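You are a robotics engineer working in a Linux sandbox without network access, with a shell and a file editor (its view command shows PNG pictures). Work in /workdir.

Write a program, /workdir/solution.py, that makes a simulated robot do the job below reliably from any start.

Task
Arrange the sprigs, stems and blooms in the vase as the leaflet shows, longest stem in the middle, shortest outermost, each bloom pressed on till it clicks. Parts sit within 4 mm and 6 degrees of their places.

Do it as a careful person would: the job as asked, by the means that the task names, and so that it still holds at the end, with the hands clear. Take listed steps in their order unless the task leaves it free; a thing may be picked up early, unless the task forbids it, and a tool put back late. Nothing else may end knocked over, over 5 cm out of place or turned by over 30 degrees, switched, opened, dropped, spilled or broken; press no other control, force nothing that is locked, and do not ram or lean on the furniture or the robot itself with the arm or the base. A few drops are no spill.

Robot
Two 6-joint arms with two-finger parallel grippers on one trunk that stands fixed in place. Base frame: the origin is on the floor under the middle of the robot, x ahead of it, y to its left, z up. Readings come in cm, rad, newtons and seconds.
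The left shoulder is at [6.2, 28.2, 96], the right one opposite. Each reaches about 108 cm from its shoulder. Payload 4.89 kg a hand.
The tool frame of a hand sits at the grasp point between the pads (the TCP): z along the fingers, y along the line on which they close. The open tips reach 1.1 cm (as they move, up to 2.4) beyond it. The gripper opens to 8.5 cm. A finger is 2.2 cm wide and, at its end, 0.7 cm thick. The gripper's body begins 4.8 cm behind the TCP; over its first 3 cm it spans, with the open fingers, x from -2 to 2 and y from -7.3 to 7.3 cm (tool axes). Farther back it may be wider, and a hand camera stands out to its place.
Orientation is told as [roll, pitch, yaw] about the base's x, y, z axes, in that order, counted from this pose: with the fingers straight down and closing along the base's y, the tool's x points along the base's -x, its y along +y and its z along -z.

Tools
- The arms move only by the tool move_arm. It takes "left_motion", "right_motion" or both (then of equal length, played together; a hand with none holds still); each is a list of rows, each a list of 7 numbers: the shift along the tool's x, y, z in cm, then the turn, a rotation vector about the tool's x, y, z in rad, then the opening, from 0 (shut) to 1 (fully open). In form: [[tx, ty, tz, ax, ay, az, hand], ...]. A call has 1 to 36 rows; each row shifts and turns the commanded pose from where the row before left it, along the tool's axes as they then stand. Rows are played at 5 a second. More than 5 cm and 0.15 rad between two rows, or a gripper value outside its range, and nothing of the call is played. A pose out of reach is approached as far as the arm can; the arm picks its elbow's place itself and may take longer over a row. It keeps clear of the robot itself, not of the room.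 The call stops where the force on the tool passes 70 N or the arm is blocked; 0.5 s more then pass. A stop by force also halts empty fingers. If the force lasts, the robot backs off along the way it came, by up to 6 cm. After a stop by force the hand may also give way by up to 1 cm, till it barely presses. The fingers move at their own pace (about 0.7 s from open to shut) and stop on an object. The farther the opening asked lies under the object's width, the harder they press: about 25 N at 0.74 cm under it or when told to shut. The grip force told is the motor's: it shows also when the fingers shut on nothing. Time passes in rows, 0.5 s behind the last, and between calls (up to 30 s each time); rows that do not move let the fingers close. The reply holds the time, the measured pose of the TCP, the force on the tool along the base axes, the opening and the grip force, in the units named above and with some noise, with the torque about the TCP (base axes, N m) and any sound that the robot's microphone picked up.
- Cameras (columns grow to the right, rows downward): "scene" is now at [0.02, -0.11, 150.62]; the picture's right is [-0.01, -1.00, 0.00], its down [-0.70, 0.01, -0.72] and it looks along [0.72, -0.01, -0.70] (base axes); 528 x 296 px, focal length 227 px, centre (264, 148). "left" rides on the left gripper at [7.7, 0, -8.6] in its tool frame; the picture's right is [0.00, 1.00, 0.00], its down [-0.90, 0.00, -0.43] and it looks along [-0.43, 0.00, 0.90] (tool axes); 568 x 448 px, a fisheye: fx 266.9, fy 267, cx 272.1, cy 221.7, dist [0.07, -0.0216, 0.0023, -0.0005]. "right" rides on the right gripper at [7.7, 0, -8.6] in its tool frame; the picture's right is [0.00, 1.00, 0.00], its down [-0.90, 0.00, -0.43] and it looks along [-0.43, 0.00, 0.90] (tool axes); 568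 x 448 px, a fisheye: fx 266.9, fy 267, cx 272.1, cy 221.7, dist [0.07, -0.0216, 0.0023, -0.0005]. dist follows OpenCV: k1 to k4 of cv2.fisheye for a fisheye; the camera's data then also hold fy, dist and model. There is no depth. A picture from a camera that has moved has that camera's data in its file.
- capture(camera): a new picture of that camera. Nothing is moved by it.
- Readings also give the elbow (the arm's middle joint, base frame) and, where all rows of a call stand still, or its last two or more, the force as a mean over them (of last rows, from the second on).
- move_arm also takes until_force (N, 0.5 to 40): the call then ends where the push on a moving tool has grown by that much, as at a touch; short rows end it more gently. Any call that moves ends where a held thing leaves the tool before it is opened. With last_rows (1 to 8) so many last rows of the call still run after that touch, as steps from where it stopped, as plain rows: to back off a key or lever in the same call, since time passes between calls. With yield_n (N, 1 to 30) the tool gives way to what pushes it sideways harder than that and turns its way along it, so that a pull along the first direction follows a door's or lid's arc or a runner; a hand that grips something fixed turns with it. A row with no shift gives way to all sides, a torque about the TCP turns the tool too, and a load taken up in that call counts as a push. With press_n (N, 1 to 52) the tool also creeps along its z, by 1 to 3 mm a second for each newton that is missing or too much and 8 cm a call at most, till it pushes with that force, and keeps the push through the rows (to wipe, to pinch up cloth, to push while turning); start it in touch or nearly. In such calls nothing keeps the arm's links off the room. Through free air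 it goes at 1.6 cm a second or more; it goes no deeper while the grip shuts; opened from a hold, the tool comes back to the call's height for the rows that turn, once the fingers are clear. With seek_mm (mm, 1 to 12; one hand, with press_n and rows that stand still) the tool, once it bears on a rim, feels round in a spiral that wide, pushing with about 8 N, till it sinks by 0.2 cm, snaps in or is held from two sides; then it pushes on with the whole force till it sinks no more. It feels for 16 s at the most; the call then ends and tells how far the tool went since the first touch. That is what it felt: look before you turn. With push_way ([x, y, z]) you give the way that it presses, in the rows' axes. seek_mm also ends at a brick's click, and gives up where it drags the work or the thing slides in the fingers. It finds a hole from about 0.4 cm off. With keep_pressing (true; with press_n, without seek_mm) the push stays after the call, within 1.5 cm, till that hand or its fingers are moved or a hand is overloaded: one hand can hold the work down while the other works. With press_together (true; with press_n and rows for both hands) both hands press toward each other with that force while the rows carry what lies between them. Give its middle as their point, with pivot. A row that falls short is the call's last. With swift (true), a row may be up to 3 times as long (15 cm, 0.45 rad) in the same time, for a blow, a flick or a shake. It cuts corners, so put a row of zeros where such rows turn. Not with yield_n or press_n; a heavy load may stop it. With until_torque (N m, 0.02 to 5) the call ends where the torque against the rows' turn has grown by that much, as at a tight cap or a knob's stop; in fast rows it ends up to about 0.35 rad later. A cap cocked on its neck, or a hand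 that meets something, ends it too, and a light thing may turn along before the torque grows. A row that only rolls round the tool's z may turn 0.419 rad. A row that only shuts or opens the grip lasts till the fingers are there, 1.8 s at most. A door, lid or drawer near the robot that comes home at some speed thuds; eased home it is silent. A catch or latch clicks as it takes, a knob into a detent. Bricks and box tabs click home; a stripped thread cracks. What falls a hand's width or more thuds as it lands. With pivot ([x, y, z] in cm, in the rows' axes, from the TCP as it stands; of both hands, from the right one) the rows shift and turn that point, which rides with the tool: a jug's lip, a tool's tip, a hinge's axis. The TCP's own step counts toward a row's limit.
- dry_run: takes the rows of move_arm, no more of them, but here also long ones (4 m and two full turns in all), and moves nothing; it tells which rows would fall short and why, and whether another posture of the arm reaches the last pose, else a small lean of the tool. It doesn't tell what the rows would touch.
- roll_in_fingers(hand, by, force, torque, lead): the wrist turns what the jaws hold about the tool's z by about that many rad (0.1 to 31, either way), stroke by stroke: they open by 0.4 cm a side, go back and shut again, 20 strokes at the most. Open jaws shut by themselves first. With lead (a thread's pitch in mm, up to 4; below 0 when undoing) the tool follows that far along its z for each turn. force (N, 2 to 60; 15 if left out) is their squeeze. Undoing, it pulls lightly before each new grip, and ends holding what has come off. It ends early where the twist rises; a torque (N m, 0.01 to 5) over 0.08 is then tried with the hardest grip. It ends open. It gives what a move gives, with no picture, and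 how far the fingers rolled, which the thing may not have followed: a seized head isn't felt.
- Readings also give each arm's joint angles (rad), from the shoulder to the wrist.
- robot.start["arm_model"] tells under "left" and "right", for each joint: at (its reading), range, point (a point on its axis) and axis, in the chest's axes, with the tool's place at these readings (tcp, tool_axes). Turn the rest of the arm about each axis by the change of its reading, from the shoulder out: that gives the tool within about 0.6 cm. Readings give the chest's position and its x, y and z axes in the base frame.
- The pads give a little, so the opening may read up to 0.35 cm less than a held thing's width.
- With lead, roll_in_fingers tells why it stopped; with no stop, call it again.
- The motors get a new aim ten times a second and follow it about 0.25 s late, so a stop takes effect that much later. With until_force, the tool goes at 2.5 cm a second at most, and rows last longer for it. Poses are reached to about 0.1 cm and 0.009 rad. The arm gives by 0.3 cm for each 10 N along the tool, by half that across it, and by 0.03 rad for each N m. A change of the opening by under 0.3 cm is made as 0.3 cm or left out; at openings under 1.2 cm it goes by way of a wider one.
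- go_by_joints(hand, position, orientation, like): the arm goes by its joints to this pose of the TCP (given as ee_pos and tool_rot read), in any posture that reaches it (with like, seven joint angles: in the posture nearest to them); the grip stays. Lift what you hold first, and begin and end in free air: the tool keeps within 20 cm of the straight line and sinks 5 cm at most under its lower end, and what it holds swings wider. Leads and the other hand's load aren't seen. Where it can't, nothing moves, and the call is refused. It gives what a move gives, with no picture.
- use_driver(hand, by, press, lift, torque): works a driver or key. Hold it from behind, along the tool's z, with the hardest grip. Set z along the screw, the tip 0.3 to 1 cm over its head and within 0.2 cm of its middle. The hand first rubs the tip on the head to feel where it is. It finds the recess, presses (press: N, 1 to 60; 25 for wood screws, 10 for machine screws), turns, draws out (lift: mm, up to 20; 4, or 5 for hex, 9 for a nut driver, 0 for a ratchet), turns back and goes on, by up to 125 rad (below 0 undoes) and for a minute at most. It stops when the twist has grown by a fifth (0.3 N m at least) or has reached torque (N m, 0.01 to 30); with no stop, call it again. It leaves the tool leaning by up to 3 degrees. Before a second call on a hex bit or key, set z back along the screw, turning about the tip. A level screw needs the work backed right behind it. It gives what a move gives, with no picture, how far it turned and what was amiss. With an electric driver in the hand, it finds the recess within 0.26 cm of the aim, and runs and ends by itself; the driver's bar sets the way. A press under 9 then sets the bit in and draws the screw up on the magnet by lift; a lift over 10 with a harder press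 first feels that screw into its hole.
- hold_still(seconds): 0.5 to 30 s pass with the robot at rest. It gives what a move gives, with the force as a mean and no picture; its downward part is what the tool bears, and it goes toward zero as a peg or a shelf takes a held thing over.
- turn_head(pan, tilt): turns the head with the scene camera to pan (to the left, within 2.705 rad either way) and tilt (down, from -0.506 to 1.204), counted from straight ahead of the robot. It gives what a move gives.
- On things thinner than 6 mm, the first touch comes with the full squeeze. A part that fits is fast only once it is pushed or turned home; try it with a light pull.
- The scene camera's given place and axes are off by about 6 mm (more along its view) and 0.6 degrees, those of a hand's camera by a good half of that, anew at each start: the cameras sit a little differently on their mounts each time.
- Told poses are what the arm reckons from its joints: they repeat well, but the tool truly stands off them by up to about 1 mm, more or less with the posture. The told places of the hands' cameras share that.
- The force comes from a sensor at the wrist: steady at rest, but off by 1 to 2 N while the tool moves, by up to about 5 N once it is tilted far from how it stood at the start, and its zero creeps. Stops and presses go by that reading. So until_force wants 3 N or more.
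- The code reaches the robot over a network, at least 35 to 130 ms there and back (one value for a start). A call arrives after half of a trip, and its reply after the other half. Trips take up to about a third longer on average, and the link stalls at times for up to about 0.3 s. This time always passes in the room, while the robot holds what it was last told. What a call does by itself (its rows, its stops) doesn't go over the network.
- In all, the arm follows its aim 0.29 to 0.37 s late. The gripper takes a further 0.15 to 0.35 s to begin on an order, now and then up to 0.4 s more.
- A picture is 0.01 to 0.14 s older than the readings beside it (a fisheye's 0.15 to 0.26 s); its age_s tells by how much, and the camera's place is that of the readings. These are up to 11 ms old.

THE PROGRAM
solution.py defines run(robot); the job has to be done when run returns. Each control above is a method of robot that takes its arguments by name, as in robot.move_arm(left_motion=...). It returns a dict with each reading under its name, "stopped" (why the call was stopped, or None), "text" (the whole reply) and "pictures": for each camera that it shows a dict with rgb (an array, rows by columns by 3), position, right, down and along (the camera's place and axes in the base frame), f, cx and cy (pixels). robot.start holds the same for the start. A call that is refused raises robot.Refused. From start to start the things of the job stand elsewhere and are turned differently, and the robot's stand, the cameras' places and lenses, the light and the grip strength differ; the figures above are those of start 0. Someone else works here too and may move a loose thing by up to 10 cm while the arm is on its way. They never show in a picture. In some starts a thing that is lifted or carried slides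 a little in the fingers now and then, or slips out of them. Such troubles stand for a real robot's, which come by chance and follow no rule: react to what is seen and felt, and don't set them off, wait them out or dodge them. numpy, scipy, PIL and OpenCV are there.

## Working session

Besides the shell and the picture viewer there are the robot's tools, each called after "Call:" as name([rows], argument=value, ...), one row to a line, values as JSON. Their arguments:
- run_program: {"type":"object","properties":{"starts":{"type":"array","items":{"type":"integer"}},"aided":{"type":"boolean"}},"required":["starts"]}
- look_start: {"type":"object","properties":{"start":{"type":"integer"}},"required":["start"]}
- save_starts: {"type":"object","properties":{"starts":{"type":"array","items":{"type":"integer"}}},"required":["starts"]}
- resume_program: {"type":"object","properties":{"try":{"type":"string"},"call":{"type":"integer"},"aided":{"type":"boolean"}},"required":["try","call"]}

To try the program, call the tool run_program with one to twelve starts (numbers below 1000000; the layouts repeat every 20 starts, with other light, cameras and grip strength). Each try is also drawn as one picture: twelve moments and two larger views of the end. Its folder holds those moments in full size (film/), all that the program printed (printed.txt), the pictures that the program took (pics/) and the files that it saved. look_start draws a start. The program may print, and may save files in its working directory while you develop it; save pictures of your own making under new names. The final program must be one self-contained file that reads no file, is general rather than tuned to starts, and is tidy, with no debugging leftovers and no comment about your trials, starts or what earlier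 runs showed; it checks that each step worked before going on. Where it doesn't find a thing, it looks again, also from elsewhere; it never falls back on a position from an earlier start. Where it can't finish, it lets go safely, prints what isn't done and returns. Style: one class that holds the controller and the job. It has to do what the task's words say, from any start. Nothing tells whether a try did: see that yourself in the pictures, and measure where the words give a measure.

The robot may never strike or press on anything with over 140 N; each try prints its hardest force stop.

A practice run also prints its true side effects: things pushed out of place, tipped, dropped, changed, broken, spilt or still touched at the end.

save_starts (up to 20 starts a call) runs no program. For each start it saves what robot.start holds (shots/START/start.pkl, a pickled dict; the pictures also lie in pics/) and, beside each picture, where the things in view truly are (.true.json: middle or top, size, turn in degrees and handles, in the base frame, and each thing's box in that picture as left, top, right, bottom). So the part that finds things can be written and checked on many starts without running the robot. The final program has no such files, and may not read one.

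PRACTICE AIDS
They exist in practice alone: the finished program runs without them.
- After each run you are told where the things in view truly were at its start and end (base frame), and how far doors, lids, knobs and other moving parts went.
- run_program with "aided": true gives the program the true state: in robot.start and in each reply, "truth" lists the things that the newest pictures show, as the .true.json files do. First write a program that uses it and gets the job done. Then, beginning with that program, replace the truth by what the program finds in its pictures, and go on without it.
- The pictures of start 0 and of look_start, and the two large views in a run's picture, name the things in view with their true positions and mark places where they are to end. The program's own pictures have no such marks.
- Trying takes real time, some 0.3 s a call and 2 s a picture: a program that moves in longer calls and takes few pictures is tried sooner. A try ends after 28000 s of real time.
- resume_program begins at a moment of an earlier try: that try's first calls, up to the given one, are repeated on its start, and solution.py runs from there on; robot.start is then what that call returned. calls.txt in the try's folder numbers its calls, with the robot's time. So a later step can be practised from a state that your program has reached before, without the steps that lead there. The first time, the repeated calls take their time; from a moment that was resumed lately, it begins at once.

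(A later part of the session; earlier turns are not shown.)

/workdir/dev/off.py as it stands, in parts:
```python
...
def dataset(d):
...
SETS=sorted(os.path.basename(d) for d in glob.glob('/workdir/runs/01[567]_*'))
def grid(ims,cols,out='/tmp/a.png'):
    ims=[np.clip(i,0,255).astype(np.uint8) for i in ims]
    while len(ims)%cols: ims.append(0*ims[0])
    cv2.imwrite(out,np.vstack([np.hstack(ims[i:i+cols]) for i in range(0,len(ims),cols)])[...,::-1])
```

```bash
cd /workdir; cat src/30_cam.py src/40_vase.py
```

```text
    # ---------------------------------------------------------------- cameras

    @staticmethod
    def told_frame(picture):
        axes = Rotation.from_matrix(np.c_[picture["right"], picture["down"], picture["along"]])
        return pose(axes.as_matrix(), picture["position"])

    @staticmethod
    def lens_pixels(lens, local):
        """Where points given in a fisheye camera's frame appear in its picture."""
        off_axis = np.hypot(local[..., 0], local[..., 1]) + 1e-9
        theta = np.minimum(np.arctan2(off_axis, local[..., 2]), 1.5)
        scale = theta * np.polyval([*lens["dist"][::-1], 1], theta ** 2) / off_axis
        return local[..., :2] * scale[..., None] * [lens["f"], lens["fy"]] + [lens["cx"], lens["cy"]]

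    def pixels(self, view, points):
        return self.lens_pixels(view.lens, (points - view.frame[:3, 3]) @ view.frame[:3, :3])

    @staticmethod
    def rays(view, pixels):
        lens = view.lens
        flat = (pixels - np.array([lens["cx"], lens["cy"]])) / [lens["f"], lens["fy"]]
        radius = theta = np.linalg.norm(flat, axis=-1, keepdims=True)
        for _ in range(6):
            theta = radius / np.polyval([*lens["dist"][::-1], 1], theta ** 2)
        return np.concatenate([unit(flat) * np.sin(theta), np.cos(theta)], -1) @ view.frame[:3, :3].T

    def sample(self, view, image, points):
        """The values of an image of this view at a two-dimensional array of points."""
        at = self.pixels(view, points).astype(np.float32)
        return cv2.remap(image, at[..., 0], at[..., 1], cv2.INTER_LINEAR)

    def take(self, hand):
        """A new picture of a hand's camera, with neutral things made grey."""
        picture = self.robot.capture(camera=hand)["pictures"][hand]
        return self.make_view(hand, picture)

    def make_view(self, hand, picture):
        rgb = picture["rgb"].astype(np.float32)
        brightest = rgb.max(-1)
        neutral = rgb[(brightest > 60) & (brightest < 245) & (rgb.min(-1) > 0.72 * brightest)]
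        if len(neutral):
            rgb /= np.median(neutral / neutral.mean(-1, keepdims=True), axis=0)
        told = self.told_frame(picture)
        return SimpleNamespace(
            hand=hand, lens=picture, rgb=rgb, told=told, frame=told @ self.lens_fix[hand],
            green=rgb @ np.float32([-0.6, 1, -0.4]),
            robot=np.vstack([self.arm_balls(side, self.joints(side), load=False)[0, :-4 if side == hand else None]
                             for side in HANDS]))

    @staticmethod
    def blocked(eyes, points, balls):
        """For each eye and each point: whether one of the balls lies between them."""
        sight = points - eyes[..., None, :]
        far = np.linalg.norm(sight, axis=-1)[..., None]
        centres = balls[..., :3] - eyes[..., None, :]
        along = (sight / far) @ np.swapaxes(centres, -1, -2)
        reach = (centres ** 2).sum(-1) - balls[..., 3] ** 2
        return np.any((along > 0) & (along < far) & (along ** 2 > reach[..., None, :]), -1)

    @staticmethod
    def in_picture(lens, at, border=6):
        height, width = lens["rgb"].shape[:2]
        inside = np.all((at > border) & (at < [width - border, height - border]), -1)
        return inside & (np.linalg.norm(at - [lens["cx"], lens["cy"]], axis=-1) < 1.1 * lens["f"] - border)

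    def open_to(self, view, points):
        """Which points lie in the picture and are not hidden by the robot."""
        return self.in_picture(view.lens, self.pixels(view, points)) & ~self.blocked(view.frame[:3, 3], points, view.robot)

    def viewpoints(self, hand, points, elevations, ranges, without):
        """Free postures from which a hand's camera faces the points, the camera's places, and the share in sight."""
        azimuth, elevation, far, aside, roll = combinations(
            np.radians(np.arange(0, 360, 15)), np.radians(elevations), ranges, (0.05, 0.4),
            np.radians([-120, -90, -60, -30, 0, 30, 60, 90, 120, 180]))
        sight = -np.c_[np.cos(elevation) * np.cos(azimuth), np.cos(elevation) * np.sin(azimuth), np.sin(elevation)]
        right = np.c_[np.sin(azimuth), -np.cos(azimuth), 0 * azimuth]
        axes = np.stack([right, np.cross(sight, right), sight], -1)
        axes = axes @ turn(np.outer(roll, UP)) @ turn(np.outer(-aside, AHEAD))
        cameras = pose(axes, points.mean(0) - far[:, None] * sight)
        joints = self.inverse(hand, cameras @ np.linalg.inv(self.mount[hand] @ self.lens_fix[hand]))
        keep = np.all((joints > JOINT_LOW + 0.12) & (joints < JOINT_HIGH - 0.12), axis=1)
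        joints, cameras = joints[keep], cameras[keep]
        own, eyes, other = self.arm_balls(hand, joints), cameras[:, :3, 3], OTHER[hand]
        lens = self.lens[hand]
        seen = self.in_picture(lens, self.lens_pixels(lens, carry(np.linalg.inv(cameras), points)), 25)
        seen &= ~self.blocked(eyes, points, own[:, :-4] + [0, 0, 0, 0.15])
        seen &= ~self.blocked(eyes, points, self.arm_balls(other, self.joints(other), load=False)[0])
        seen &= ~self.blocked(eyes, points, self.standing_balls(without))
        if self.vase is not None:
            between = points + np.linspace(0.6, 12, 20)[:, None, None, None] * unit(eyes[:, None] - points)
            seen &= self.from_box(np.insert(between, 3, 0, -1), *self.boxes()[-1]).min(0) > -0.1
        keep = seen.mean(1) >= 0.5
        keep[keep] = np.minimum(self.from_things(own[keep]),
                                self.between(own[keep], self.arm_balls(other, self.joints(other))[0]) - 0.5) > MARGIN + 0.4
        return joints[keep], eyes[keep], seen[keep].mean(1)

    def look(self, hand, points, count, elevations, ranges, axis=None, without=(), apart=0.9):
        """Pictures of the points from several sides; with an axis, from several sides of that axis."""
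        joints, eyes, seen = self.viewpoints(hand, points, elevations, ranges, without)
        sight = unit(eyes - points.mean(0))
        cost = 6 * (1 - seen) + 0.05 * np.linalg.norm(eyes - points.mean(0), axis=1) + self.strain(joints)
        cost += self.random.uniform(0, 0.3, len(cost))
        if axis is not None:
            cost += 2 * (sight @ axis) ** 2
            sight = unit(sight - np.outer(sight @ axis, axis))
        views = []
        for _ in range(count + 4):
            if len(views) == count or not np.isfinite(cost).any():
                break
            best = np.argmin(cost + 0.5 * np.abs(joints - self.joints(hand)).max(1))
            if self.travel({hand: joints[best]}, rest=2):
                views.append(self.take(hand))
                cost += 6 * np.maximum(apart - np.arcsin(np.linalg.norm(np.cross(sight, sight[best]), axis=1).clip(0, 1)), 0)
                cost += np.maximum(1 - np.abs(joints[:, 5] - joints[best, 5]), 0) * (count > 3)
            cost[np.abs(joints - joints[best]).max(1) < 0.3] = np.inf
        return views
    # ---------------------------------------------------------------- finding the vase

    def ring_match(self, view, middle, half, cell):
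        """How well each spot of a level square looks like a ringed hole, and the spots' offsets."""
        size = int(0.88 / cell)
        radius = np.hypot(*np.meshgrid(*[np.arange(-size, size + 1) * cell] * 2))
        ring = 1 - 0.8 * np.clip((0.31 - radius) / cell + 0.5, 0, 1)
        ring -= 0.6 * np.clip((0.07 - np.abs(radius - 0.58)) / cell + 0.5, 0, 1)
        blur = 0.0028 * np.linalg.norm(middle - view.frame[:3, 3]) / cell
        ring = cv2.GaussianBlur(ring.astype(np.float32), (0, 0), blur, borderType=cv2.BORDER_REPLICATE)
        offsets = np.arange(-int(half / cell) - size, int(half / cell) + size + 1) * cell
        x, y = np.meshgrid(offsets, offsets, indexing="ij")
        patch = self.sample(view, view.rgb[..., 0], middle + np.stack([x, y, 0 * x], -1))
        mean = cv2.blur(patch, ring.shape)
        contrast = np.sqrt(np.maximum(cv2.blur(patch * patch, ring.shape) - mean * mean, 0)) / (mean + 20)
        match = cv2.matchTemplate(patch, ring, cv2.TM_CCOEFF_NORMED)
        return match * np.minimum(contrast[size:-size, size:-size] / 0.06, 1), offsets[size:-size]

    def spot_vase(self, view, middle, half, rises=(0.0,)):
        """The best fit of the hole pattern in a level square, or so far above it: its score and the top's pose."""
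        match, offsets = self.ring_match(view, middle, half, 0.12)
        peaks = np.argwhere((match == ndimage.maximum_filter(match, 15)) & (match > 0.45))
        peaks = peaks[np.argsort(-match[tuple(peaks.T)])[:16]]
        merit = ndimage.maximum_filter(match, 3).clip(0) ** 2
        turns = turn(np.outer(np.radians(np.arange(0, 360, 1.5)), UP))
        eye, best = view.frame[:3, 3], (0.0, None)
        for rise in rises if len(peaks) else ():
            scale = (eye[2] - middle[2]) / (eye[2] - middle[2] - rise)
            patterns = (HOLES @ np.swapaxes(turns, 1, 2))[..., :2] * scale / 0.12
            centres = peaks[:, None, None] - patterns
            cells = np.rint(centres[:, :, :, None] + patterns[:, None]).astype(int).clip(0, len(match) - 1)
            scores = merit[cells[..., 0], cells[..., 1]].sum(-1)
            at = np.unravel_index(scores.argmax(), scores.shape)
            if scores[at] > best[0]:
                seeming = middle + np.r_[offsets[0] + 0.12 * centres[at], 0]
                best = scores[at], pose(turns[at[1]], eye + (seeming - eye) / scale)
        return best

    def ring_pixels(self, view, vase, half=0.5):
        """The indices and the exact pixels of the open holes that a view shows."""
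        indices, found = [], []
        places = carry(vase, HOLES)
        for index in np.flatnonzero(self.open_to(view, places)):
            match, offsets = self.ring_match(view, places[index], half, 0.04)
            peak = np.array(np.unravel_index(match.argmax(), match.shape))
            if match.max() > 0.8 and 0 < peak.min() and peak.max() < len(match) - 1:
                lines = np.array([match[peak[0] - 1:peak[0] + 2, peak[1]], match[peak[0], peak[1] - 1:peak[1] + 2]])
                fine = (lines @ [0.5, 0, -0.5]) / (lines @ [1, -2, 1])
                indices.append(index)
                found.append(self.pixels(view, places[index] + np.r_[offsets[peak] + 0.04 * fine, 0]))
        return indices, np.reshape(found, (-1, 2))

    def calibrate(self, views):
        """Finds how the cameras truly sit on the hands, and the vase, from views of its holes."""
        sightings = []
        for view in views:
            score, vase = self.spot_vase(view, self.vase[:3, 3], 13, np.arange(-1.5, 1.6, 0.3))
            if score > 2.2:
                sightings.append((view, *self.ring_pixels(view, vase)))
        sightings = [sighting for sighting in sightings if len(sighting[1]) >= 4]
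        if any(sum(view.hand == hand for view, _, _ in sightings) < 3 for hand in HANDS):
            return False

        def unpack(x):
            fixes = {hand: pose(turn(fix[3:]), fix[:3]) for hand, fix in zip(HANDS, x[4:16].reshape(2, 6))}
            return self.vase @ pose(turn(x[3] * UP), x[:3]), fixes

        def misfit(x):
            vase, fixes = unpack(x)
            errors = []
            for view, indices, found in sightings:
                places = carry(vase, HOLES[indices]) + x[16:] * (0.5 if view.hand == "left" else -0.5)
                errors.append(self.lens_pixels(view.lens, carry(np.linalg.inv(view.told @ fixes[view.hand]), places)) - found)
            return np.concatenate(errors).ravel()

        spread = np.r_[[5.0] * 4, ([0.4] * 3 + [0.007] * 3) * 2, [0.05] * 3]
        x = least_squares(lambda x: np.r_[misfit(x), 0.3 * x / spread], np.zeros(19), loss="soft_l1").x
        if np.median(np.abs(misfit(x))) > 0.5:
            return False
        self.vase, self.lens_fix = unpack(x)
        self.table = self.vase[2, 3] - 2 * VASE_HALF[2]
        for view in views:
            view.frame = view.told @ self.lens_fix[view.hand]
        return True


    def find_vase(self):
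        """Looks for the vase from above, and calibrates the cameras on it."""
        top = self.table + 2 * VASE_HALF[2]
        for hand, x, y in (("left", 78, 6), ("right", 74, -8), ("left", 76, 24), ("right", 76, -26), ("left", 90, 4)):
            middle = np.array([x, y, top])
            for view in self.look(hand, middle[None], 1, (70, 85), (30,)):
                score, vase = self.spot_vase(view, middle, 24, np.arange(-8, 8, 0.4))
                if score < 4.2:
                    continue
                self.vase, self.table = vase, vase[2, 3] - 2 * VASE_HALF[2]
                views = []
                for side in (hand, OTHER[hand]):
                    self.park(OTHER[side])
                    views += self.look(side, carry(vase, HOLES), 4, (50, 65, 80), (19, 24), apart=0.7)
                if self.calibrate(views):
                    return views
                self.vase, self.table = None, top - 2 * VASE_HALF[2]
            self.park(hand)
        return None
```

```bash
cd /workdir; cat src/50_rod.py src/70_plan.py
```

```text
    # ---------------------------------------------------------------- measuring stems and stalks

    def trace_rod(self, view, frame, span, reach, ends, radius=ROD_RADIUS):
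        """Follows a green rod between two heights of its frame, up to `reach` from where it is expected.

        Gives rays (direction, height on the rod or None) that meet the rod's axis; `ends` lists the heights
        at which the green stops, each with the way it goes on from there.
        """
        cell = 0.04
        foot, axis, eye = frame[:3, 3], frame[:3, 2], view.frame[:3, 3]
        if np.linalg.norm(np.cross(axis, unit(foot - eye))) < 0.35:
            return []
        side = unit(np.cross(axis, foot - eye))
        heights = np.arange(span[0], span[1], 0.25)
        heights = heights[self.open_to(view, foot + heights[:, None] * axis)]
        if len(heights) < 4:
            return []

        def strip(at, line, across):
            middles = foot + at[:, None] * axis + np.polyval(line, at)[:, None] * side
            return self.sample(view, view.green, middles[:, None] + across[:, None] * side)

        def profiles(line, across):
            return np.mean([strip(heights + nudge, line, across) for nudge in (-0.08, 0, 0.08)], axis=0)

        width = int(2 * radius / cell) | 1
        across = np.arange(-int(reach / cell) - width, int(reach / cell) + width + 1) * cell
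        band = ndimage.uniform_filter1d(profiles([0, 0], across), width, axis=1)
        ridge = band - 0.5 * (np.roll(band, width, 1) + np.roll(band, -width, 1))
        ridge = np.clip(np.minimum(ridge, band), -10, 25)
        share = (heights - heights[0]) / np.ptp(heights)
        columns = np.arange(width, len(across) - width)
        cells = np.rint(columns[:, None, None] * (1 - share) + columns[:, None] * share).astype(int)
        scores = ridge[np.arange(len(heights)), cells].mean(-1)
        scores -= 0.8 * np.abs(across[columns, None] - across[columns]) / max(np.ptp(heights) / 4, 1)
        best = np.unravel_index(scores.argmax(), scores.shape)
        line = np.polyfit(heights[[0, -1]], across[columns[list(best)]], 1)

        half = int((radius + 0.3) / cell)
        rows = profiles(line, np.arange(-half, half + 1) * cell)
        core = rows[:, half - 3:half + 4].mean(1)
        rises = [core - flank[:, :3].mean(1) for flank in (rows, rows[:, ::-1])]
        reaches = [np.clip(1 - (core[:, None] - flank[:, :half]) / np.maximum(rise, 1e-3)[:, None], 0, 1).sum(1) * cell
                   for flank, rise in zip((rows, rows[:, ::-1]), rises)]
        clean = (np.minimum(*rises) > np.maximum(5, 0.45 * core)) & (np.abs(sum(reaches) - 2 * radius) < 0.16)
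        if clean.sum() < max(4, 0.3 * len(heights)):
            return []
        used, off = heights[clean], (reaches[1] - reaches[0])[clean] / 2
        line = line + least_squares(lambda x: np.polyval(x, used) - off, [0, 0], loss="cauchy", f_scale=0.02).x

        def ray(height):
            return unit(foot + height * axis + np.polyval(line, height) * side - eye)

        found = [(ray(used[0]), None), (ray(used[-1]), None)]
        level = np.median(core[clean])
        for height, onward in ends:
            at = height + onward * np.arange(-reach - 0.5, reach + 0.5, cell)
            rows = strip(at, line, np.arange(-half, half + 1) * cell)
            green = rows[:, half - 3:half + 4].mean(1) - np.minimum(rows[:, :3].mean(1), rows[:, -3:].mean(1)).clip(0)
            cut = np.cumsum((np.minimum(green, level) - 0.45 * level)[::-1])[::-1].argmax()
            sharp = 6 <= cut < len(at) - 6 and green[cut - 6:cut - 3].mean() < 0.3 * level < green[cut + 3:cut + 6].mean()
            if sharp and self.open_to(view, foot + (at[cut] + np.array([[-0.15], [0.15]])) * axis).all():
                slant = abs(unit(foot + height * axis - eye) @ axis)
                found.append((ray(at[cut] + onward * 0.7 * radius * slant / np.sqrt(1 - slant ** 2)), height))
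        return found

    @staticmethod
    def nudged(frame, x, pivot=0.0):
        """A part's frame, shifted by x[:3] and tipped by x[3:5] about a height on its axis."""
        tip = turn([x[3], x[4], 0])
        return frame @ pose(tip, np.asarray(x[:3]) + pivot * (UP - tip[:, 2]))

    @staticmethod
    def ray_misses(frame, traces):
        """By how much rays miss a part's axis, or their heights on it."""
        foot, axis = frame[:3, 3], frame[:3, 2]
        misses = []
        for eye, ray, height in traces:
            if height is None:
                misses.append((foot - eye) @ unit(np.cross(axis, ray)))
            else:
                misses.append(0.4 * (foot + height * axis - eye) @ unit(axis - (axis @ ray) * ray))
        return np.array(misses)

    def measure_rod(self, views, frame, span, ends, reach=1.2):
        """The frame of a rod as the views show it, or None if they don't agree on one."""
        for width in (reach, 0.5):
            traces = [[(view.frame[:3, 3], *ray) for ray in self.trace_rod(view, frame, span, width, ends)] for view in views]
            normals = [unit(np.cross(trace[0][1], trace[1][1])) for trace in traces if trace]
            traces = sum(traces, [])
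            if not any(np.linalg.norm(np.cross(a, b)) > 0.3 for a in normals for b in normals):
                return None
            if all(height is None for _, _, height in traces) and ends and width != reach:
                return None
            fit = least_squares(lambda x: np.r_[self.ray_misses(self.nudged(frame, x), traces), 0.01 * x],
                                np.zeros(5), loss="soft_l1", f_scale=0.05)
            frame = self.nudged(frame, fit.x)
        return frame if np.abs(fit.fun).max() < 0.2 else None


    # ---------------------------------------------------------------- planning grips

    @staticmethod
    def width(part):
        return 4.82 if part.kind == "bloom" else 2 * ROD_RADIUS

    def grips(self, part):
        """Ways to hold a part, as its poses in the tool's frame, and how awkward each is."""
        slants = np.radians(np.arange(-120, 121, 15))
        if part.kind == "bloom":
            height, slant, depth = combinations([2.75], slants, (0.4, 1.2))
            cost = 0.8 * np.abs(slant) + 0.3 * depth
        elif part.kind == "sprig":
            height, slant, depth = combinations((1.3, 2.2, 3.2, 4.0, 4.6, 5.2), slants, (1.2, 1.9))
            cost = 0.5 * depth
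        else:
            middle = part.length / 2
            height, slant, depth = combinations((middle - 2, middle + 2, part.length - 2.6, part.length - 1.8), slants, (1.4,))
            cost = 0.5 * np.abs(slant)
        axes = turn(np.outer(slant, LEFT)) * [-1, 1, -1]
        grips = pose(axes, depth[:, None] * UP - height[:, None] * axes[:, :, 2])
        balls = np.array([self.part_balls(part, grip) for grip in grips])
        free = self.between(balls, self.hand_balls(self.width(part))) > -0.12
        return grips[free], cost[free]

    @staticmethod
    def around(frame, grips, count=24):
        """The tool's poses on a part, for each grip and each turn about the part's axis."""
        turns = pose(turn(np.outer(np.arange(count) * 2 * np.pi / count, UP)))
        return frame @ turns @ np.linalg.inv(grips)[:, None]

    def stage_costs(self, hand, part, stages):
        """What it costs to pass through stages (tool poses, finger gap, least clearance, clearance wished)."""
        shape = stages[0][0].shape[:-2]
        joints = [self.inverse(hand, tools) for tools, *_ in stages]
        steady = np.abs(np.array(joints) - joints[0]).max((0, 2)) < 1.0
        cost = np.where(steady, self.strain(joints[0]), np.inf)
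        for (_, gap, least, wished), angles in zip(stages, joints):
            live = np.isfinite(cost)
            if live.any():
                balls = self.arm_balls(hand, angles[live], gap, load=False)
                room = self.from_things(balls, [part])
                far = np.minimum(self.from_things(balls[:, :14], [part]), self.from_things(balls[:, -14:], [part]))
                stretch = np.maximum(0.55 - angles[live, 2], 0)
                cost[live] += np.where((room > least) & (far > 0.8), 2 * np.maximum(wished - room, 0) + stretch, np.inf)
        return cost.reshape(shape)

    @staticmethod
    def backed(tools, by):
        return shifted(tools, -by * tools[..., :3, 2])

    def pick_costs(self, hand, part, grips):
        tools = self.around(part.frame, grips)
        closed, opened = self.width(part), self.width(part) + JAW_PLAY
        return tools, self.stage_costs(hand, part, [
            (tools, closed, 0.08, 0.3), (tools, opened, 0.08, 0.5), (self.backed(tools, 2.5), opened, 0.2, 0.6),
            (self.backed(tools, APPROACH), opened, 0.6, 1.0), (shifted(tools, 2 * UP), closed, 0.1, 0.3),
            (shifted(tools, LIFT * UP), closed, 0.3, 0.5)])

    def put_costs(self, hand, part, grips):
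        tools = self.around(part.goal, grips)
        closed, opened = self.width(part), self.width(part) + JAW_PLAY / 2
        rises = np.linspace(0, part.stroke + HOVER, 4)
        return tools, self.stage_costs(hand, part, [(shifted(tools, rise * UP), closed, 0.15, 0.6) for rise in rises] + [
            (self.backed(tools, back), opened, 0.1, 0.6) for back in (0, 2.5, APPROACH)])

    def meetings(self, part, giving, takings):
        """The taker's poses in the giver's frame for each of its grips, and how far the hands keep apart."""
        relative = self.around(giving, takings, 12)
        closed, opened = self.hand_balls(self.width(part)), self.hand_balls(self.width(part) + JAW_PLAY)
        flat = relative.reshape(-1, 4, 4)
        room = np.full(len(flat), np.inf)
        for taker, back, giver in ((opened, 0, opened), (opened, 2.5, closed), (opened, APPROACH, closed),
                                   (closed, 0, opened - [0, 0, 2.5, 0]), (closed, 0, opened - [0, 0, APPROACH, 0])):
            live = room > 0.3
            places = carry(self.backed(flat[live], back), taker[:, :3])
            balls = np.concatenate([places, np.broadcast_to(taker[:, 3:], places.shape[:2] + (1,))], -1)
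            room[live] = np.minimum(room[live], self.between(balls, giver))
        return relative, room.reshape(relative.shape[:2])

    def meeting_place(self, giver, part, relative, costs):
        """Postures for both hands (giver first) in which the taker stands at one of the relative poses."""
        count = 6000
        places = self.random.uniform([58, -15, self.table + 16], [80, 25, self.table + 36], (count, 3))
        tools = pose(Rotation.random(count, random_state=self.random).as_matrix(), places)
        giving = self.inverse(giver, tools)
        usable = np.isfinite(giving[:, 0]) & np.isfinite(self.inverse(giver, self.backed(tools, APPROACH))[:, 0])
        tools, giving = tools[usable], giving[usable]
        takers = tools[:, None] @ relative
        taking, waiting = (self.inverse(OTHER[giver], poses).reshape(len(tools), -1, 6)
                           for poses in (takers, self.backed(takers, APPROACH)))
        total = costs + self.strain(taking) + (self.strain(giving) + 0.2 * np.abs(giving - self.joints(giver)).max(1))[:, None]
        total[~(np.abs(taking - waiting).max(-1) < 1)] = np.inf
        for index in np.argsort(total, axis=None)[:300]:
            row, column = np.unravel_index(index, total.shape)
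            if not np.isfinite(total[row, column]):
                break
            arms = [self.arm_balls(giver, giving[row]), self.arm_balls(OTHER[giver], waiting[row, column], FULL_GAP / 3)]
            if (min(self.from_things(arm)[0] for arm in arms) > 2 * MARGIN
                    and min(self.between(arm[:, :14], other)[0] for arm, other in (arms, arms[::-1])) > 2 * MARGIN):
                return giving[row], column
        return None
```

```bash
cd /workdir; cat dev/t_phys.py dev/dbg.py dev/t1.py dev/mock.py dev/off.py dev/cm.py; cat /tmp/rm.py
```

```text
def from_truth(job, truth):
    for t in truth:
        c = np.array(t['centre'], float); R = turn(np.radians(t['yaw']) * UP); n = t['name']
        if 'vase' in n: job.vase = pose(R, c + 3.28 * UP); job.table = 74.0
        elif n == 'stem board':
            job.boards['stem'] = [(pose(R, [c[0], c[1], 74.45]), np.array([12, 10, .45]))] + [(pose(R, np.r_[c[:2], 75.25] + R[:, 1] * s), np.array([11.5, .45, 1.25])) for s in (-4, 4)]
        elif n == 'bloom board':
            job.boards['bloom'] = [(pose(R, [c[0], c[1], 74.45]), np.array([12, 11, .45])), (pose(R, np.r_[c[:2], 75.55] + R[:, 1] * 8), np.array([11.5, 1.5, 1.55]))]
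            job.far_limit = c[0] + 19
        elif 'stem' in n:
            L = {'sho': 11.3, 'med': 14.3, 'lon': 17.3}[n[:3]]
            job.parts.append(SimpleNamespace(kind='stem', name=n, length=L, frame=line_frame(c - R[:, 1] * L / 2, R[:, 1]), stroke=5.0))
        elif 'bloom' in n:
            a = turn(R[:, 0] * np.radians(t['tilt'])) @ UP
            job.parts.append(SimpleNamespace(kind='bloom', name=n, length=3.8, frame=line_frame(c - a * 1.9, a), stroke=1.0))
        elif 'sprig' in n:
            a = turn(R[:, 0] * np.radians(t['tilt'])) @ UP
            job.parts.append(SimpleNamespace(kind='sprig', name=n, length=10.9, frame=line_frame(c - a * 5.45, a), stroke=4.0))

def do_calibrate(job):
    views = []
    pts = carry(job.vase, HOLES)
    for hand in HANDS:
        joints, eyes, seen = job.viewpoints(hand, pts, (45, 60, 80), (15, 22), share=1.0)
        chosen = []
        for k in range(4):
            cost = 0.5 * np.abs(joints - job.joints(hand)).max(1)
            for c in chosen: cost = cost + 3 * np.maximum(1 - np.linalg.norm(eyes - eyes[c], axis=1) / 14, 0) + np.maximum(1 - abs(joints[:, 5] - joints[c, 5]), 0)
            c = cost.argmin(); chosen.append(c)
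            if job.travel({hand: joints[c]}, rest=2): views.append(job.take(hand))
            else: log('travel failed')
        job.travel({hand: PARKED})
    ok = job.calibrate(views)
    log('calibrated', ok, job.vase[:3, 3], np.degrees(np.arctan2(job.vase[1, 0], job.vase[0, 0])))

def do_pick(job, hand, part, grips, extra):
    tools, cost = job.pick_costs(hand, part, grips)
    cost = cost + extra[:, None]
    g, a = np.unravel_index(cost.argmin(), cost.shape)
    log('pick cost', cost[g, a], grips[g][:3, 3], grips[g][:3, 2])
    T = tools[g, a]
    job.opening[hand] = (job.width(part) + JAW_PLAY) / FULL_GAP
    assert job.travel({hand: job.inverse(hand, job.backed(T, APPROACH))[0]})
    job.slide(hand, T, 1.5, rest=1)
    job.set_gap(hand, 0)
    part.in_hand = np.linalg.inv(job.tool(hand)) @ part.frame; part.frame = None; job.held[hand] = part
    job.slide(hand, shifted(T, LIFT * UP), 1.5)

def do_handover(job, giver, part):
    taker = OTHER[giver]
    grips, gc = job.grips(part)
    pc = job.put_costs(taker, part, grips)[1].min(1) + gc
    ok = np.isfinite(pc); grips, pc = grips[ok], pc[ok]
    rel, room = job.meetings(part, part.in_hand, grips)
    cost = np.where(room > 0.3, pc[:, None] + 2 * np.maximum(1 - room, 0), np.inf).ravel()
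    best = np.argsort(cost)[:40]; best = best[np.isfinite(cost[best])]
    rel = rel.reshape(-1, 4, 4)[best]
    joints, k = job.meeting_place(giver, part, rel, cost[best])
    log('meet', joints, cost[best][k], grips[best[k] // 12][:3, 2], grips[best[k] // 12][:3, 3])
    assert job.travel({giver: joints})
    T = job.tool(giver) @ rel[k]
    job.opening[taker] = (job.width(part) + JAW_PLAY) / FULL_GAP
    job.set_gap(taker, job.width(part) + JAW_PLAY)
    assert job.travel({taker: job.inverse(taker, job.backed(T, APPROACH))[0]})
    job.slide(taker, T, 1.5, rest=1)
    job.set_gap(taker, 0)
    part.in_hand = np.linalg.inv(job.tool(taker)) @ job.tool(giver) @ part.in_hand
    job.set_gap(giver, job.width(part) + JAW_PLAY)
    job.held[giver], job.held[taker] = None, part
    job.slide(giver, job.backed(job.tool(giver), APPROACH), 1.5)
    assert job.travel({giver: PARKED})

def do_hover(job, hand, part):
    tools, cost = job.put_costs(hand, part, part.in_hand[None])
    T = tools[0, cost[0].argmin()]
    log('put cost', cost.min())
    assert job.travel({hand: job.inverse(hand, shifted(T, (part.stroke + HOVER) * UP))[0]}, rest=2)

def do_measure(job, hand, part, span, ends):
    other = OTHER[hand]
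    F = job.tool(hand) @ part.in_hand
    pts = carry(F, np.outer(np.linspace(span[0] - .3, span[1], 6), UP))
    views = []
    for j in job.view_pair(other, pts, job.viewpoints(other, pts, (5, 20, 35), (11, 15, 20), share=0.8)):
        if job.travel({other: j}, rest=2): views.append(job.take(other))
    F = job.tool(hand) @ part.in_hand
    M = job.measure_rod(views, F, span, ends)
    log('measured', None if M is None else (M[:3, 3], M[:3, 2]), 'expected', F[:3, 3], F[:3, 2])
    if M is not None: part.in_hand = np.linalg.inv(job.tool(hand)) @ M

def save(job, name):
    _pk.dump({k: v for k, v in job.__dict__.items() if k not in ('robot', 'state')} | {'lenses': None}, open(name, 'wb'))

def load(tap, name, start=0):
    job = tap.job = FlowerArranger.__new__(FlowerArranger)
    job.__dict__.update(_pk.load(open(name, 'rb')))
    job.robot = tap; job.state = tap.start
    if 'lens' not in job.__dict__: job.lens = _pk.load(open(f'/workdir/shots/{start}/start.pkl', 'rb'))['pictures']
    return job
def show(tap, key):
    log('TRUTH', [(t['name'], t['centre'], t['yaw'], t['tilt']) for t in tap.r.capture(camera='left')['truth'] if any(k in t['name'] for k in key) and t['centre'][2] > 77.1])

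# ======================= development wrapper
import pickle as _pk, time as _tm
np.set_printoptions(precision=2, suppress=True, linewidth=200)
def log(*a): print(*a, file=open('log.txt', 'a'))
class Tap:
    def __init__(s, robot):
        s.r = robot; s.start = robot.start; s.Refused = robot.Refused; s.n = 0; s.last = robot.start; s.job = None
    def __getattr__(s, name):
        def call(**kw):
            r = getattr(s.r, name)(**kw); s.n += 1
            if name == 'capture':
                p = r['pictures'][kw['camera']]
                _pk.dump(dict(picture=p, hand=kw['camera'], state={k: v for k, v in s.last.items() if k not in ('pictures', 'text')}, truth=r.get('truth'),
                              fix=s.job and s.job.lens_fix, vase=s.job and s.job.vase), open(f'c{s.n:03d}.pkl', 'wb'))
                log(s.n, 'capture', kw['camera'])
            elif 'time' in r:
                s.last = r
                extra = [l for l in r['text'].split('\n') if not l.startswith(('left_', 'right_', 'chest', 'head', 'time', 'left j', 'right j', 'stopped'))]
                hs = [h for h in HANDS if h + '_motion' in kw] or HANDS
                log(s.n, name[:4], 't', r['time'], {k: (len(v) if 'motion' in k else v) for k, v in kw.items()},
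                    *[f"| {h[0]} {np.round(r[h + '_ee_pos'], 2).tolist()} {np.round(r[h + '_tool_rot'], 3).tolist()} F{r[h + '_wrist_force']} gap {r[h + '_finger_gap']} {r[h + '_grip_force']}" for h in hs], r['stopped'] or '', extra or '')
            return r
        return call
def said(job):
    return [l for l in job.state['text'].split('\n') if not l.startswith(('left_', 'right_', 'chest', 'head', 'time', 'left j', 'right j'))]
def tr(job, key, zmin=0):
    return [(t['name'], t['centre'], t['yaw'], t['tilt']) for t in (job.state.get('truth') or []) if key in t['name'] and t['centre'][2] > zmin]
def rpy(r, p=(0, 0, 0)):
    return pose(Rotation.from_euler('xyz', np.radians(r)).as_matrix() * [-1, 1, -1], np.array(p, float))

def run(robot):
    t0 = _tm.time()
    tap = Tap(robot); job = tap.job = FlowerArranger(tap)
    views = job.find_vase()
    log('VASE', None if views is None else (job.vase[:3, 3], np.degrees(np.arctan2(job.vase[1, 0], job.vase[0, 0]))), tap.n)
    if views is None: print('no vase'); return
    for hand, x, y in (('right', 80, -20), ('left', 85, 38)):
        job.park(OTHER[hand])
        pts = np.array([x, y, job.table]) + np.array([[-9, -10, 0], [9, -10, 0], [9, 10, 0], [-9, 10, 0]])
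        log('SURVEY', hand, tap.n)
        job.look(hand, pts, 3, (55, 70, 85), (30,), apart=0.6)
    T = {}
    for c in ('left', 'right', 'scene'):
        for t in tap.r.capture(camera=c)['truth']: T[(t['name'], tuple(t['centre']))] = t
    for t in robot.start['truth']: T[(t['name'], tuple(t['centre']))] = t
    T = list(T.values()); _pk.dump(T, open('truth.pkl', 'wb'))
    save(job, 'job.pkl')
    lf = [t for t in T if 'leaflet' in t['name']]
    log('LEAFLET', tap.n)
    job.look('left', np.array([max(t['centre'][0] for t in T if 'bloom board' in t['name'] or 'orange' in t['name']) + 29, 0, 87]) + np.array([[0, -15, 0], [0, 15, 0.]]), 1, (25, 40), (32,), apart=0.6)
    job.park('left')
    job.unexplored = 3
    for t in T:
        if 'sprig' in t['name'] or 'bloom' in t['name'] and 'board' not in t['name']:
            a = UP if t['tilt'] < 20 else None
            job.parts.append(SimpleNamespace(kind='sprig' if 'sprig' in t['name'] and a is not None else 'bloom', name=t['name'], t=t, frame=pose(np.eye(3), np.array(t['centre']) - (5.4 if 'sprig' in t['name'] and a is not None else 1.9) * UP)))
    sp = sorted((p for p in job.parts if 'sprig' in p.name), key=lambda p: -p.t['tilt'])
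    bl = sorted((p for p in job.parts if 'bloom' in p.name), key=lambda p: -p.t['tilt'] + job.random.uniform(0, 1))
    for p in sp[:1] + sp[-1:] + bl[:1]:
        log('CLOSE', p.name, p.t['centre'], tap.n)
        job.look('right', np.array([p.t['centre']]), 2, (35, 50, 65), (16, 21), without=[p])
    print('real', round(_tm.time() - t0))
# kinematic stand-in for the robot: no physics, no pictures
import pickle, numpy as np, json, sys
from scipy.spatial.transform import Rotation
def truth_of(s):
    T={}
    for c in ['scene','left','right']:
        for t in json.load(open(f'/workdir/shots/{s%20}/pics/000_{c}.true.json'))['things']: T[(t['name'],tuple(t['centre']))]=t
    return list(T.values())
class Mock:
    Refused=RuntimeError
    def __init__(s, n, cls):
        s.start=pickle.load(open(f'/workdir/shots/{n%20}/start.pkl','rb')); s.start['truth']=truth_of(n); s.cls=cls
        s.state={k:v for k,v in s.start.items() if k not in('pictures','truth')}; s.rows=0
    def move_arm(s, **kw):
        st=dict(s.state); n=0
        for h in ('left','right'):
            if h+'_motion' not in kw: continue
            R=Rotation.from_euler('xyz',st[h+'_tool_rot']).as_matrix()*[-1,1,-1]; p=np.array(st[h+'_ee_pos'],float)
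            rows=kw[h+'_motion']; assert 1<=len(rows)<=36; n=len(rows)
            for r in rows:
                assert np.linalg.norm(r[:3])<=5 and np.linalg.norm(r[3:6])<=.15,r
                p=p+R@r[:3]; R=R@Rotation.from_rotvec(r[3:6]).as_matrix()
            T=np.eye(4);T[:3,:3]=R;T[:3,3]=p
            q=s.cls.inverse(h,T)[0]
            if not np.isfinite(q[0]): print('MOCK: unreachable',h,p); q=np.delete(st[h+'_joint angles'],2)
            st[h+'_ee_pos']=p.tolist(); st[h+'_tool_rot']=Rotation.from_matrix(R*[-1,1,-1]).as_euler('xyz').tolist()
            st[h+'_joint angles']=np.insert(q,2,0).tolist(); st[h+'_finger_gap']=max(rows[-1][6]*8.5,0.5)
        st['time']=round(st['time']+n/5+.6,1); st['stopped']=None; st['text']=''; s.state=st
        return st
    def capture(s, camera): return dict(pictures={camera:s.start['pictures'][camera]})
import sys,pickle,glob,json,time,os
sys.path.insert(0,'/workdir/dev')
os.system('cat /workdir/src/*.py > /workdir/dev/sol.py')
from sol import *
np.set_printoptions(precision=2,suppress=True,linewidth=200)
def job_for(s):
    return FlowerArranger(SimpleNamespace(start=pickle.load(open(f'/workdir/shots/{s%20}/start.pkl','rb')),Refused=RuntimeError))
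def view_of(job,f,fix=True):
    c=pickle.load(open(f,'rb'))
    job.state=c['state']
    if 'picture' in c:
        if fix and c['fix']: job.lens_fix=c['fix']
        v=job.make_view(c['hand'],c['picture'])
    else: v=job.make_view(c['hand'],c)
    v.state=c['state']; v.truth=c.get('truth'); v.vase=c.get('vase'); v.file=f
    return v
def loaded(jobfile, capfile=None, start=0):
    job=FlowerArranger.__new__(FlowerArranger); job.__dict__.update(pickle.load(open(jobfile,'rb')))
    if 'lens' not in job.__dict__: job.lens=pickle.load(open(f'/workdir/shots/{start}/start.pkl','rb'))['pictures']
    if capfile: job.state=pickle.load(open(capfile,'rb'))['state']
    return job
def dataset(d):
    import re
    d='/workdir/runs/'+d; job=loaded(d+'/job.pkl'); job.truth=pickle.load(open(d+'/truth.pkl','rb')); groups={}; key='calib'
    for l in open(d+'/log.txt'):
        w=l.split()
        if w[0]=='SURVEY': key='survey'
        elif w[0]=='LEAFLET': key='leaflet'
        elif w[0]=='CLOSE': key=(w[1]+' '+w[2],tuple(json.loads(l[l.index('['):l.index(']')+1])))
        elif w[1]=='capture':
            v=view_of(job,f'{d}/c{int(w[0]):03d}.pkl',fix=False); groups.setdefault(key,[]).append(v)
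    return job,groups
SETS=sorted(os.path.basename(d) for d in glob.glob('/workdir/runs/01[567]_*'))
def grid(ims,cols,out='/tmp/a.png'):
    ims=[np.clip(i,0,255).astype(np.uint8) for i in ims]
    while len(ims)%cols: ims.append(0*ims[0])
    cv2.imwrite(out,np.vstack([np.hstack(ims[i:i+cols]) for i in range(0,len(ims),cols)])[...,::-1])
# cm.py out cols scale files.pkl : montage of captures
import sys,pickle,cv2,numpy as np
out,cols,sc=sys.argv[1],int(sys.argv[2]),float(sys.argv[3]); ims=[]
for f in sys.argv[4:]:
    c=pickle.load(open(f,'rb')); im=cv2.resize(np.ascontiguousarray((c.get('picture') or c)['rgb'][...,::-1]),None,fx=sc,fy=sc,interpolation=cv2.INTER_CUBIC if sc>1 else cv2.INTER_AREA)
    cv2.putText(im,f.split('/')[-1][:-4],(4,14),0,.5,(0,255,255),1); ims.append(im)
while len(ims)%cols: ims.append(0*ims[0])
cv2.imwrite(out,np.vstack([np.hstack(ims[i:i+cols]) for i in range(0,len(ims),cols)]))
import sys,time; sys.path[:0]=['/workdir','/workdir/dev']
import solution, mock
solution.FlowerArranger.calibrate=lambda s,v:True
solution.FlowerArranger.measure_rod=lambda *a,**k:None
t=time.time()
try: solution.run(mock.Mock(int(sys.argv[1]),solution.FlowerArranger))
finally: print(time.time()-t)
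```

View /workdir/start0/pics/000_scene.png

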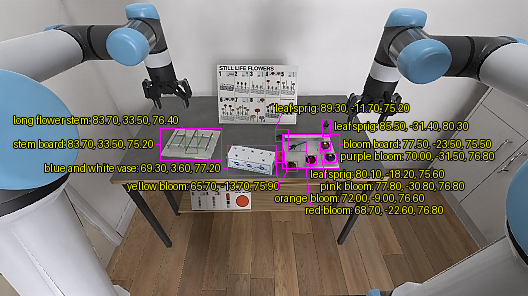

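```bash
cd /workdir; cat > /tmp/s1.py <<'E'
import sys; sys.path.insert(0,'/workdir/dev')
from off import *
job,g=dataset('016_start37')
print({k:len(v) for k,v in g.items()})
for t in job.truth: print(t['name'],t['centre'],t['yaw'],t['tilt'],t.get('size'))
grid([v.rgb for v in g['survey']],3)
E
python3 /tmp/s1.py
```

```text
{'calib': 9, 'survey': 6, 'leaflet': 1, ('leaf sprig', (103.6, 7.3, 75.2)): 2, ('leaf sprig', (95.6, -26.3, 80.3)): 2, ('yellow bloom', (80.1, -10.5, 76.8)): 2}
blue and white vase [83.2, 11.5, 77.2] -41.0 0 [20.0, 7.6, 6.5]
short flower stem [94.7, 35.6, 76.4] -86.0 90 [0.6, 0.5, 11.3]
medium flower stem [93.9, 49.0, 76.4] -86.0 90 [0.6, 0.5, 14.3]
long flower stem [94.4, 40.1, 76.4] -86.0 90 [0.6, 0.5, 17.3]
medium flower stem [95.0, 31.1, 76.4] -86.0 90 [0.6, 0.5, 14.3]
short flower stem [94.1, 44.6, 76.4] -86.0 90 [0.6, 0.5, 11.3]
leaf sprig [103.6, 7.3, 75.2] 117.0 84 [3.5, 3.7, 10.9]
leaf sprig [91.1, -12.8, 75.6] 3.0 84 [3.5, 3.7, 10.9]
leaf sprig [95.6, -26.3, 80.3] -130.0 3 [3.5, 3.7, 10.9]
pink bloom [86.9, -24.8, 76.8] 98.0 0 [4.9, 4.9, 3.8]
yellow bloom [80.1, -10.5, 76.8] 180.0 0 [4.9, 4.9, 3.8]
orange bloom [87.1, -14.5, 76.8] -179.0 0 [4.9, 4.9, 3.8]
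purple bloom [75.3, -26.9, 75.9] 45.0 0 [4.9, 4.9, 3.8]
red bloom [76.9, -18.2, 76.8] 120.0 0 [4.9, 4.9, 3.8]
stem board [94.4, 40.1, 75.2] -86.0 0 [24.0, 20.0, 2.5]
flower leaflet [124.0, 14.9, 87.3] -95.0 0 [42.0, 19.3, 26.5]
```

View /tmp/a.png

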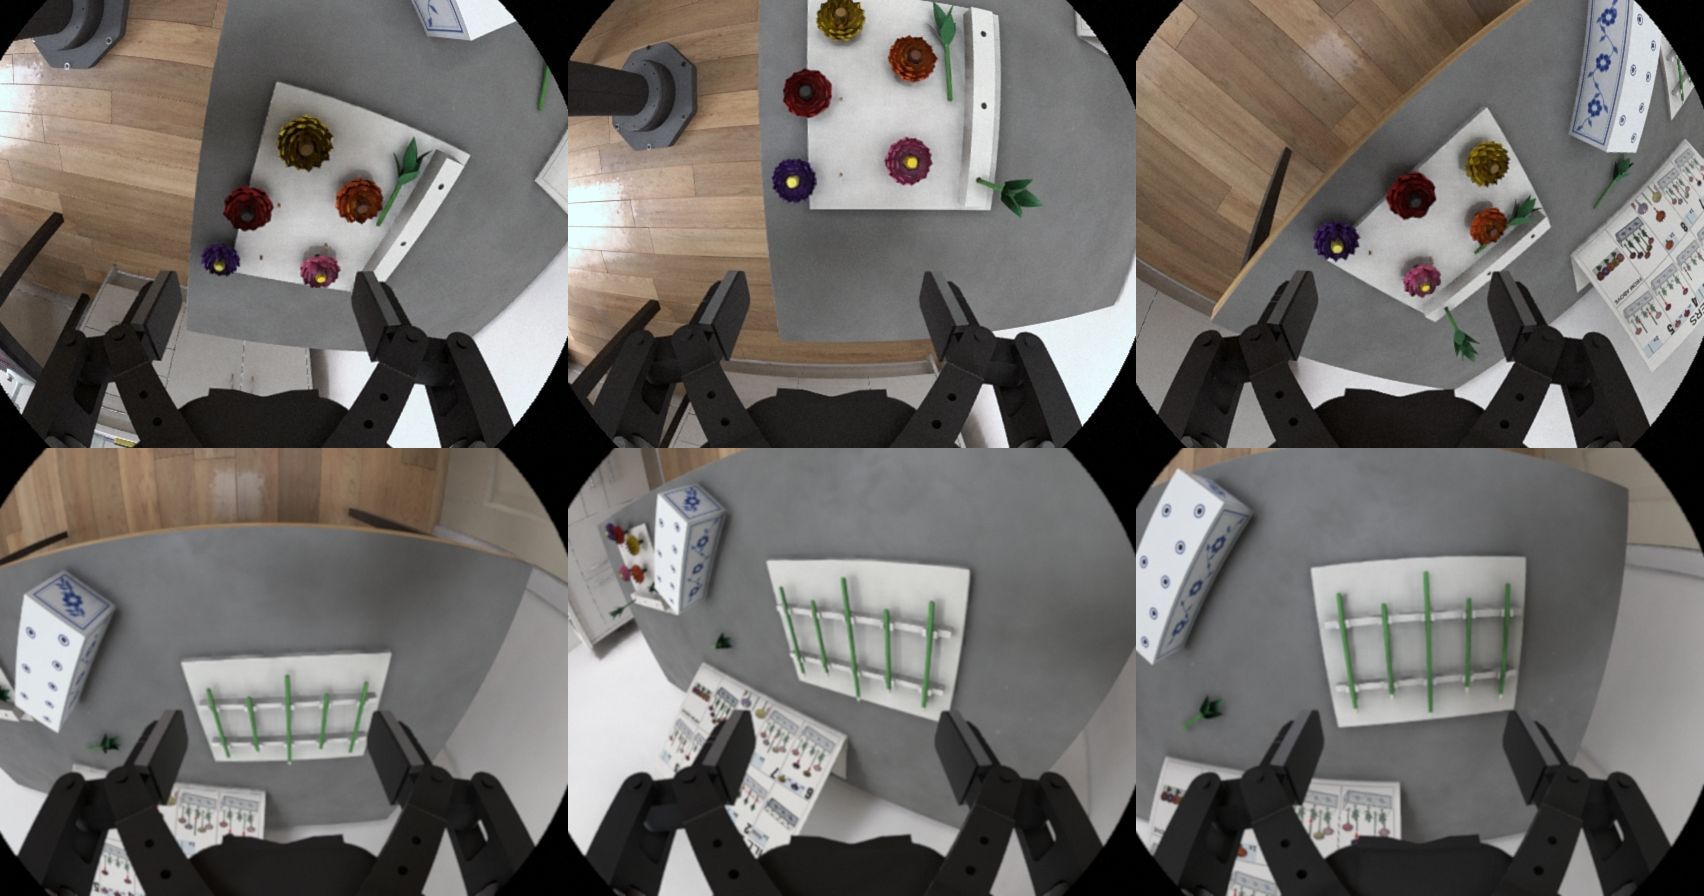

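```bash
cd /workdir; cat > /tmp/s2.py <<'E'
import sys; sys.path.insert(0,'/workdir/dev')
from off import *
COL={'green':(130,50,.22),'red':(0,10,.5),'orange':(18,12,.52),'yellow':(42,18,.52),'pink':(-20,20,.3),'purple':(-93,20,.3)}
PAL=np.array([[60,60,60],[0,220,0],[255,0,0],[255,140,0],[255,255,0],[255,150,220],[140,0,255]])
def labels(rgb):
    hsv=cv2.cvtColor(cv2.GaussianBlur(rgb,(0,0),.8),cv2.COLOR_RGB2HSV)
    h,s,v=np.moveaxis(hsv,-1,0)
    c=np.array(list(COL.values()))
    off=np.abs((h[...,None]-c[:,0]+180)%360-180)
    k=off.argmin(-1)
    ok=(off.min(-1)<c[k,1])&(s>c[k,2])&(s*v>9)
    return np.where(ok,k+1,0)
ims=[]
for d in SETS[int(sys.argv[1]):int(sys.argv[2])]:
    job,g=dataset(d)
    vs=[g['survey'][0]]+[v[0] for k,v in g.items() if isinstance(k,tuple) and v][-1:]
    for v in vs:
        ims+= [cv2.resize(v.rgb[:340,40:528],None,fx=.9,fy=.9,interpolation=cv2.INTER_AREA),cv2.resize(PAL[labels(v.rgb)][:340,40:528].astype(np.uint8),None,fx=.9,fy=.9,interpolation=cv2.INTER_AREA)]
grid(ims,4)
E
python3 /tmp/s2.py 0 5
```

```text
(no output)
```

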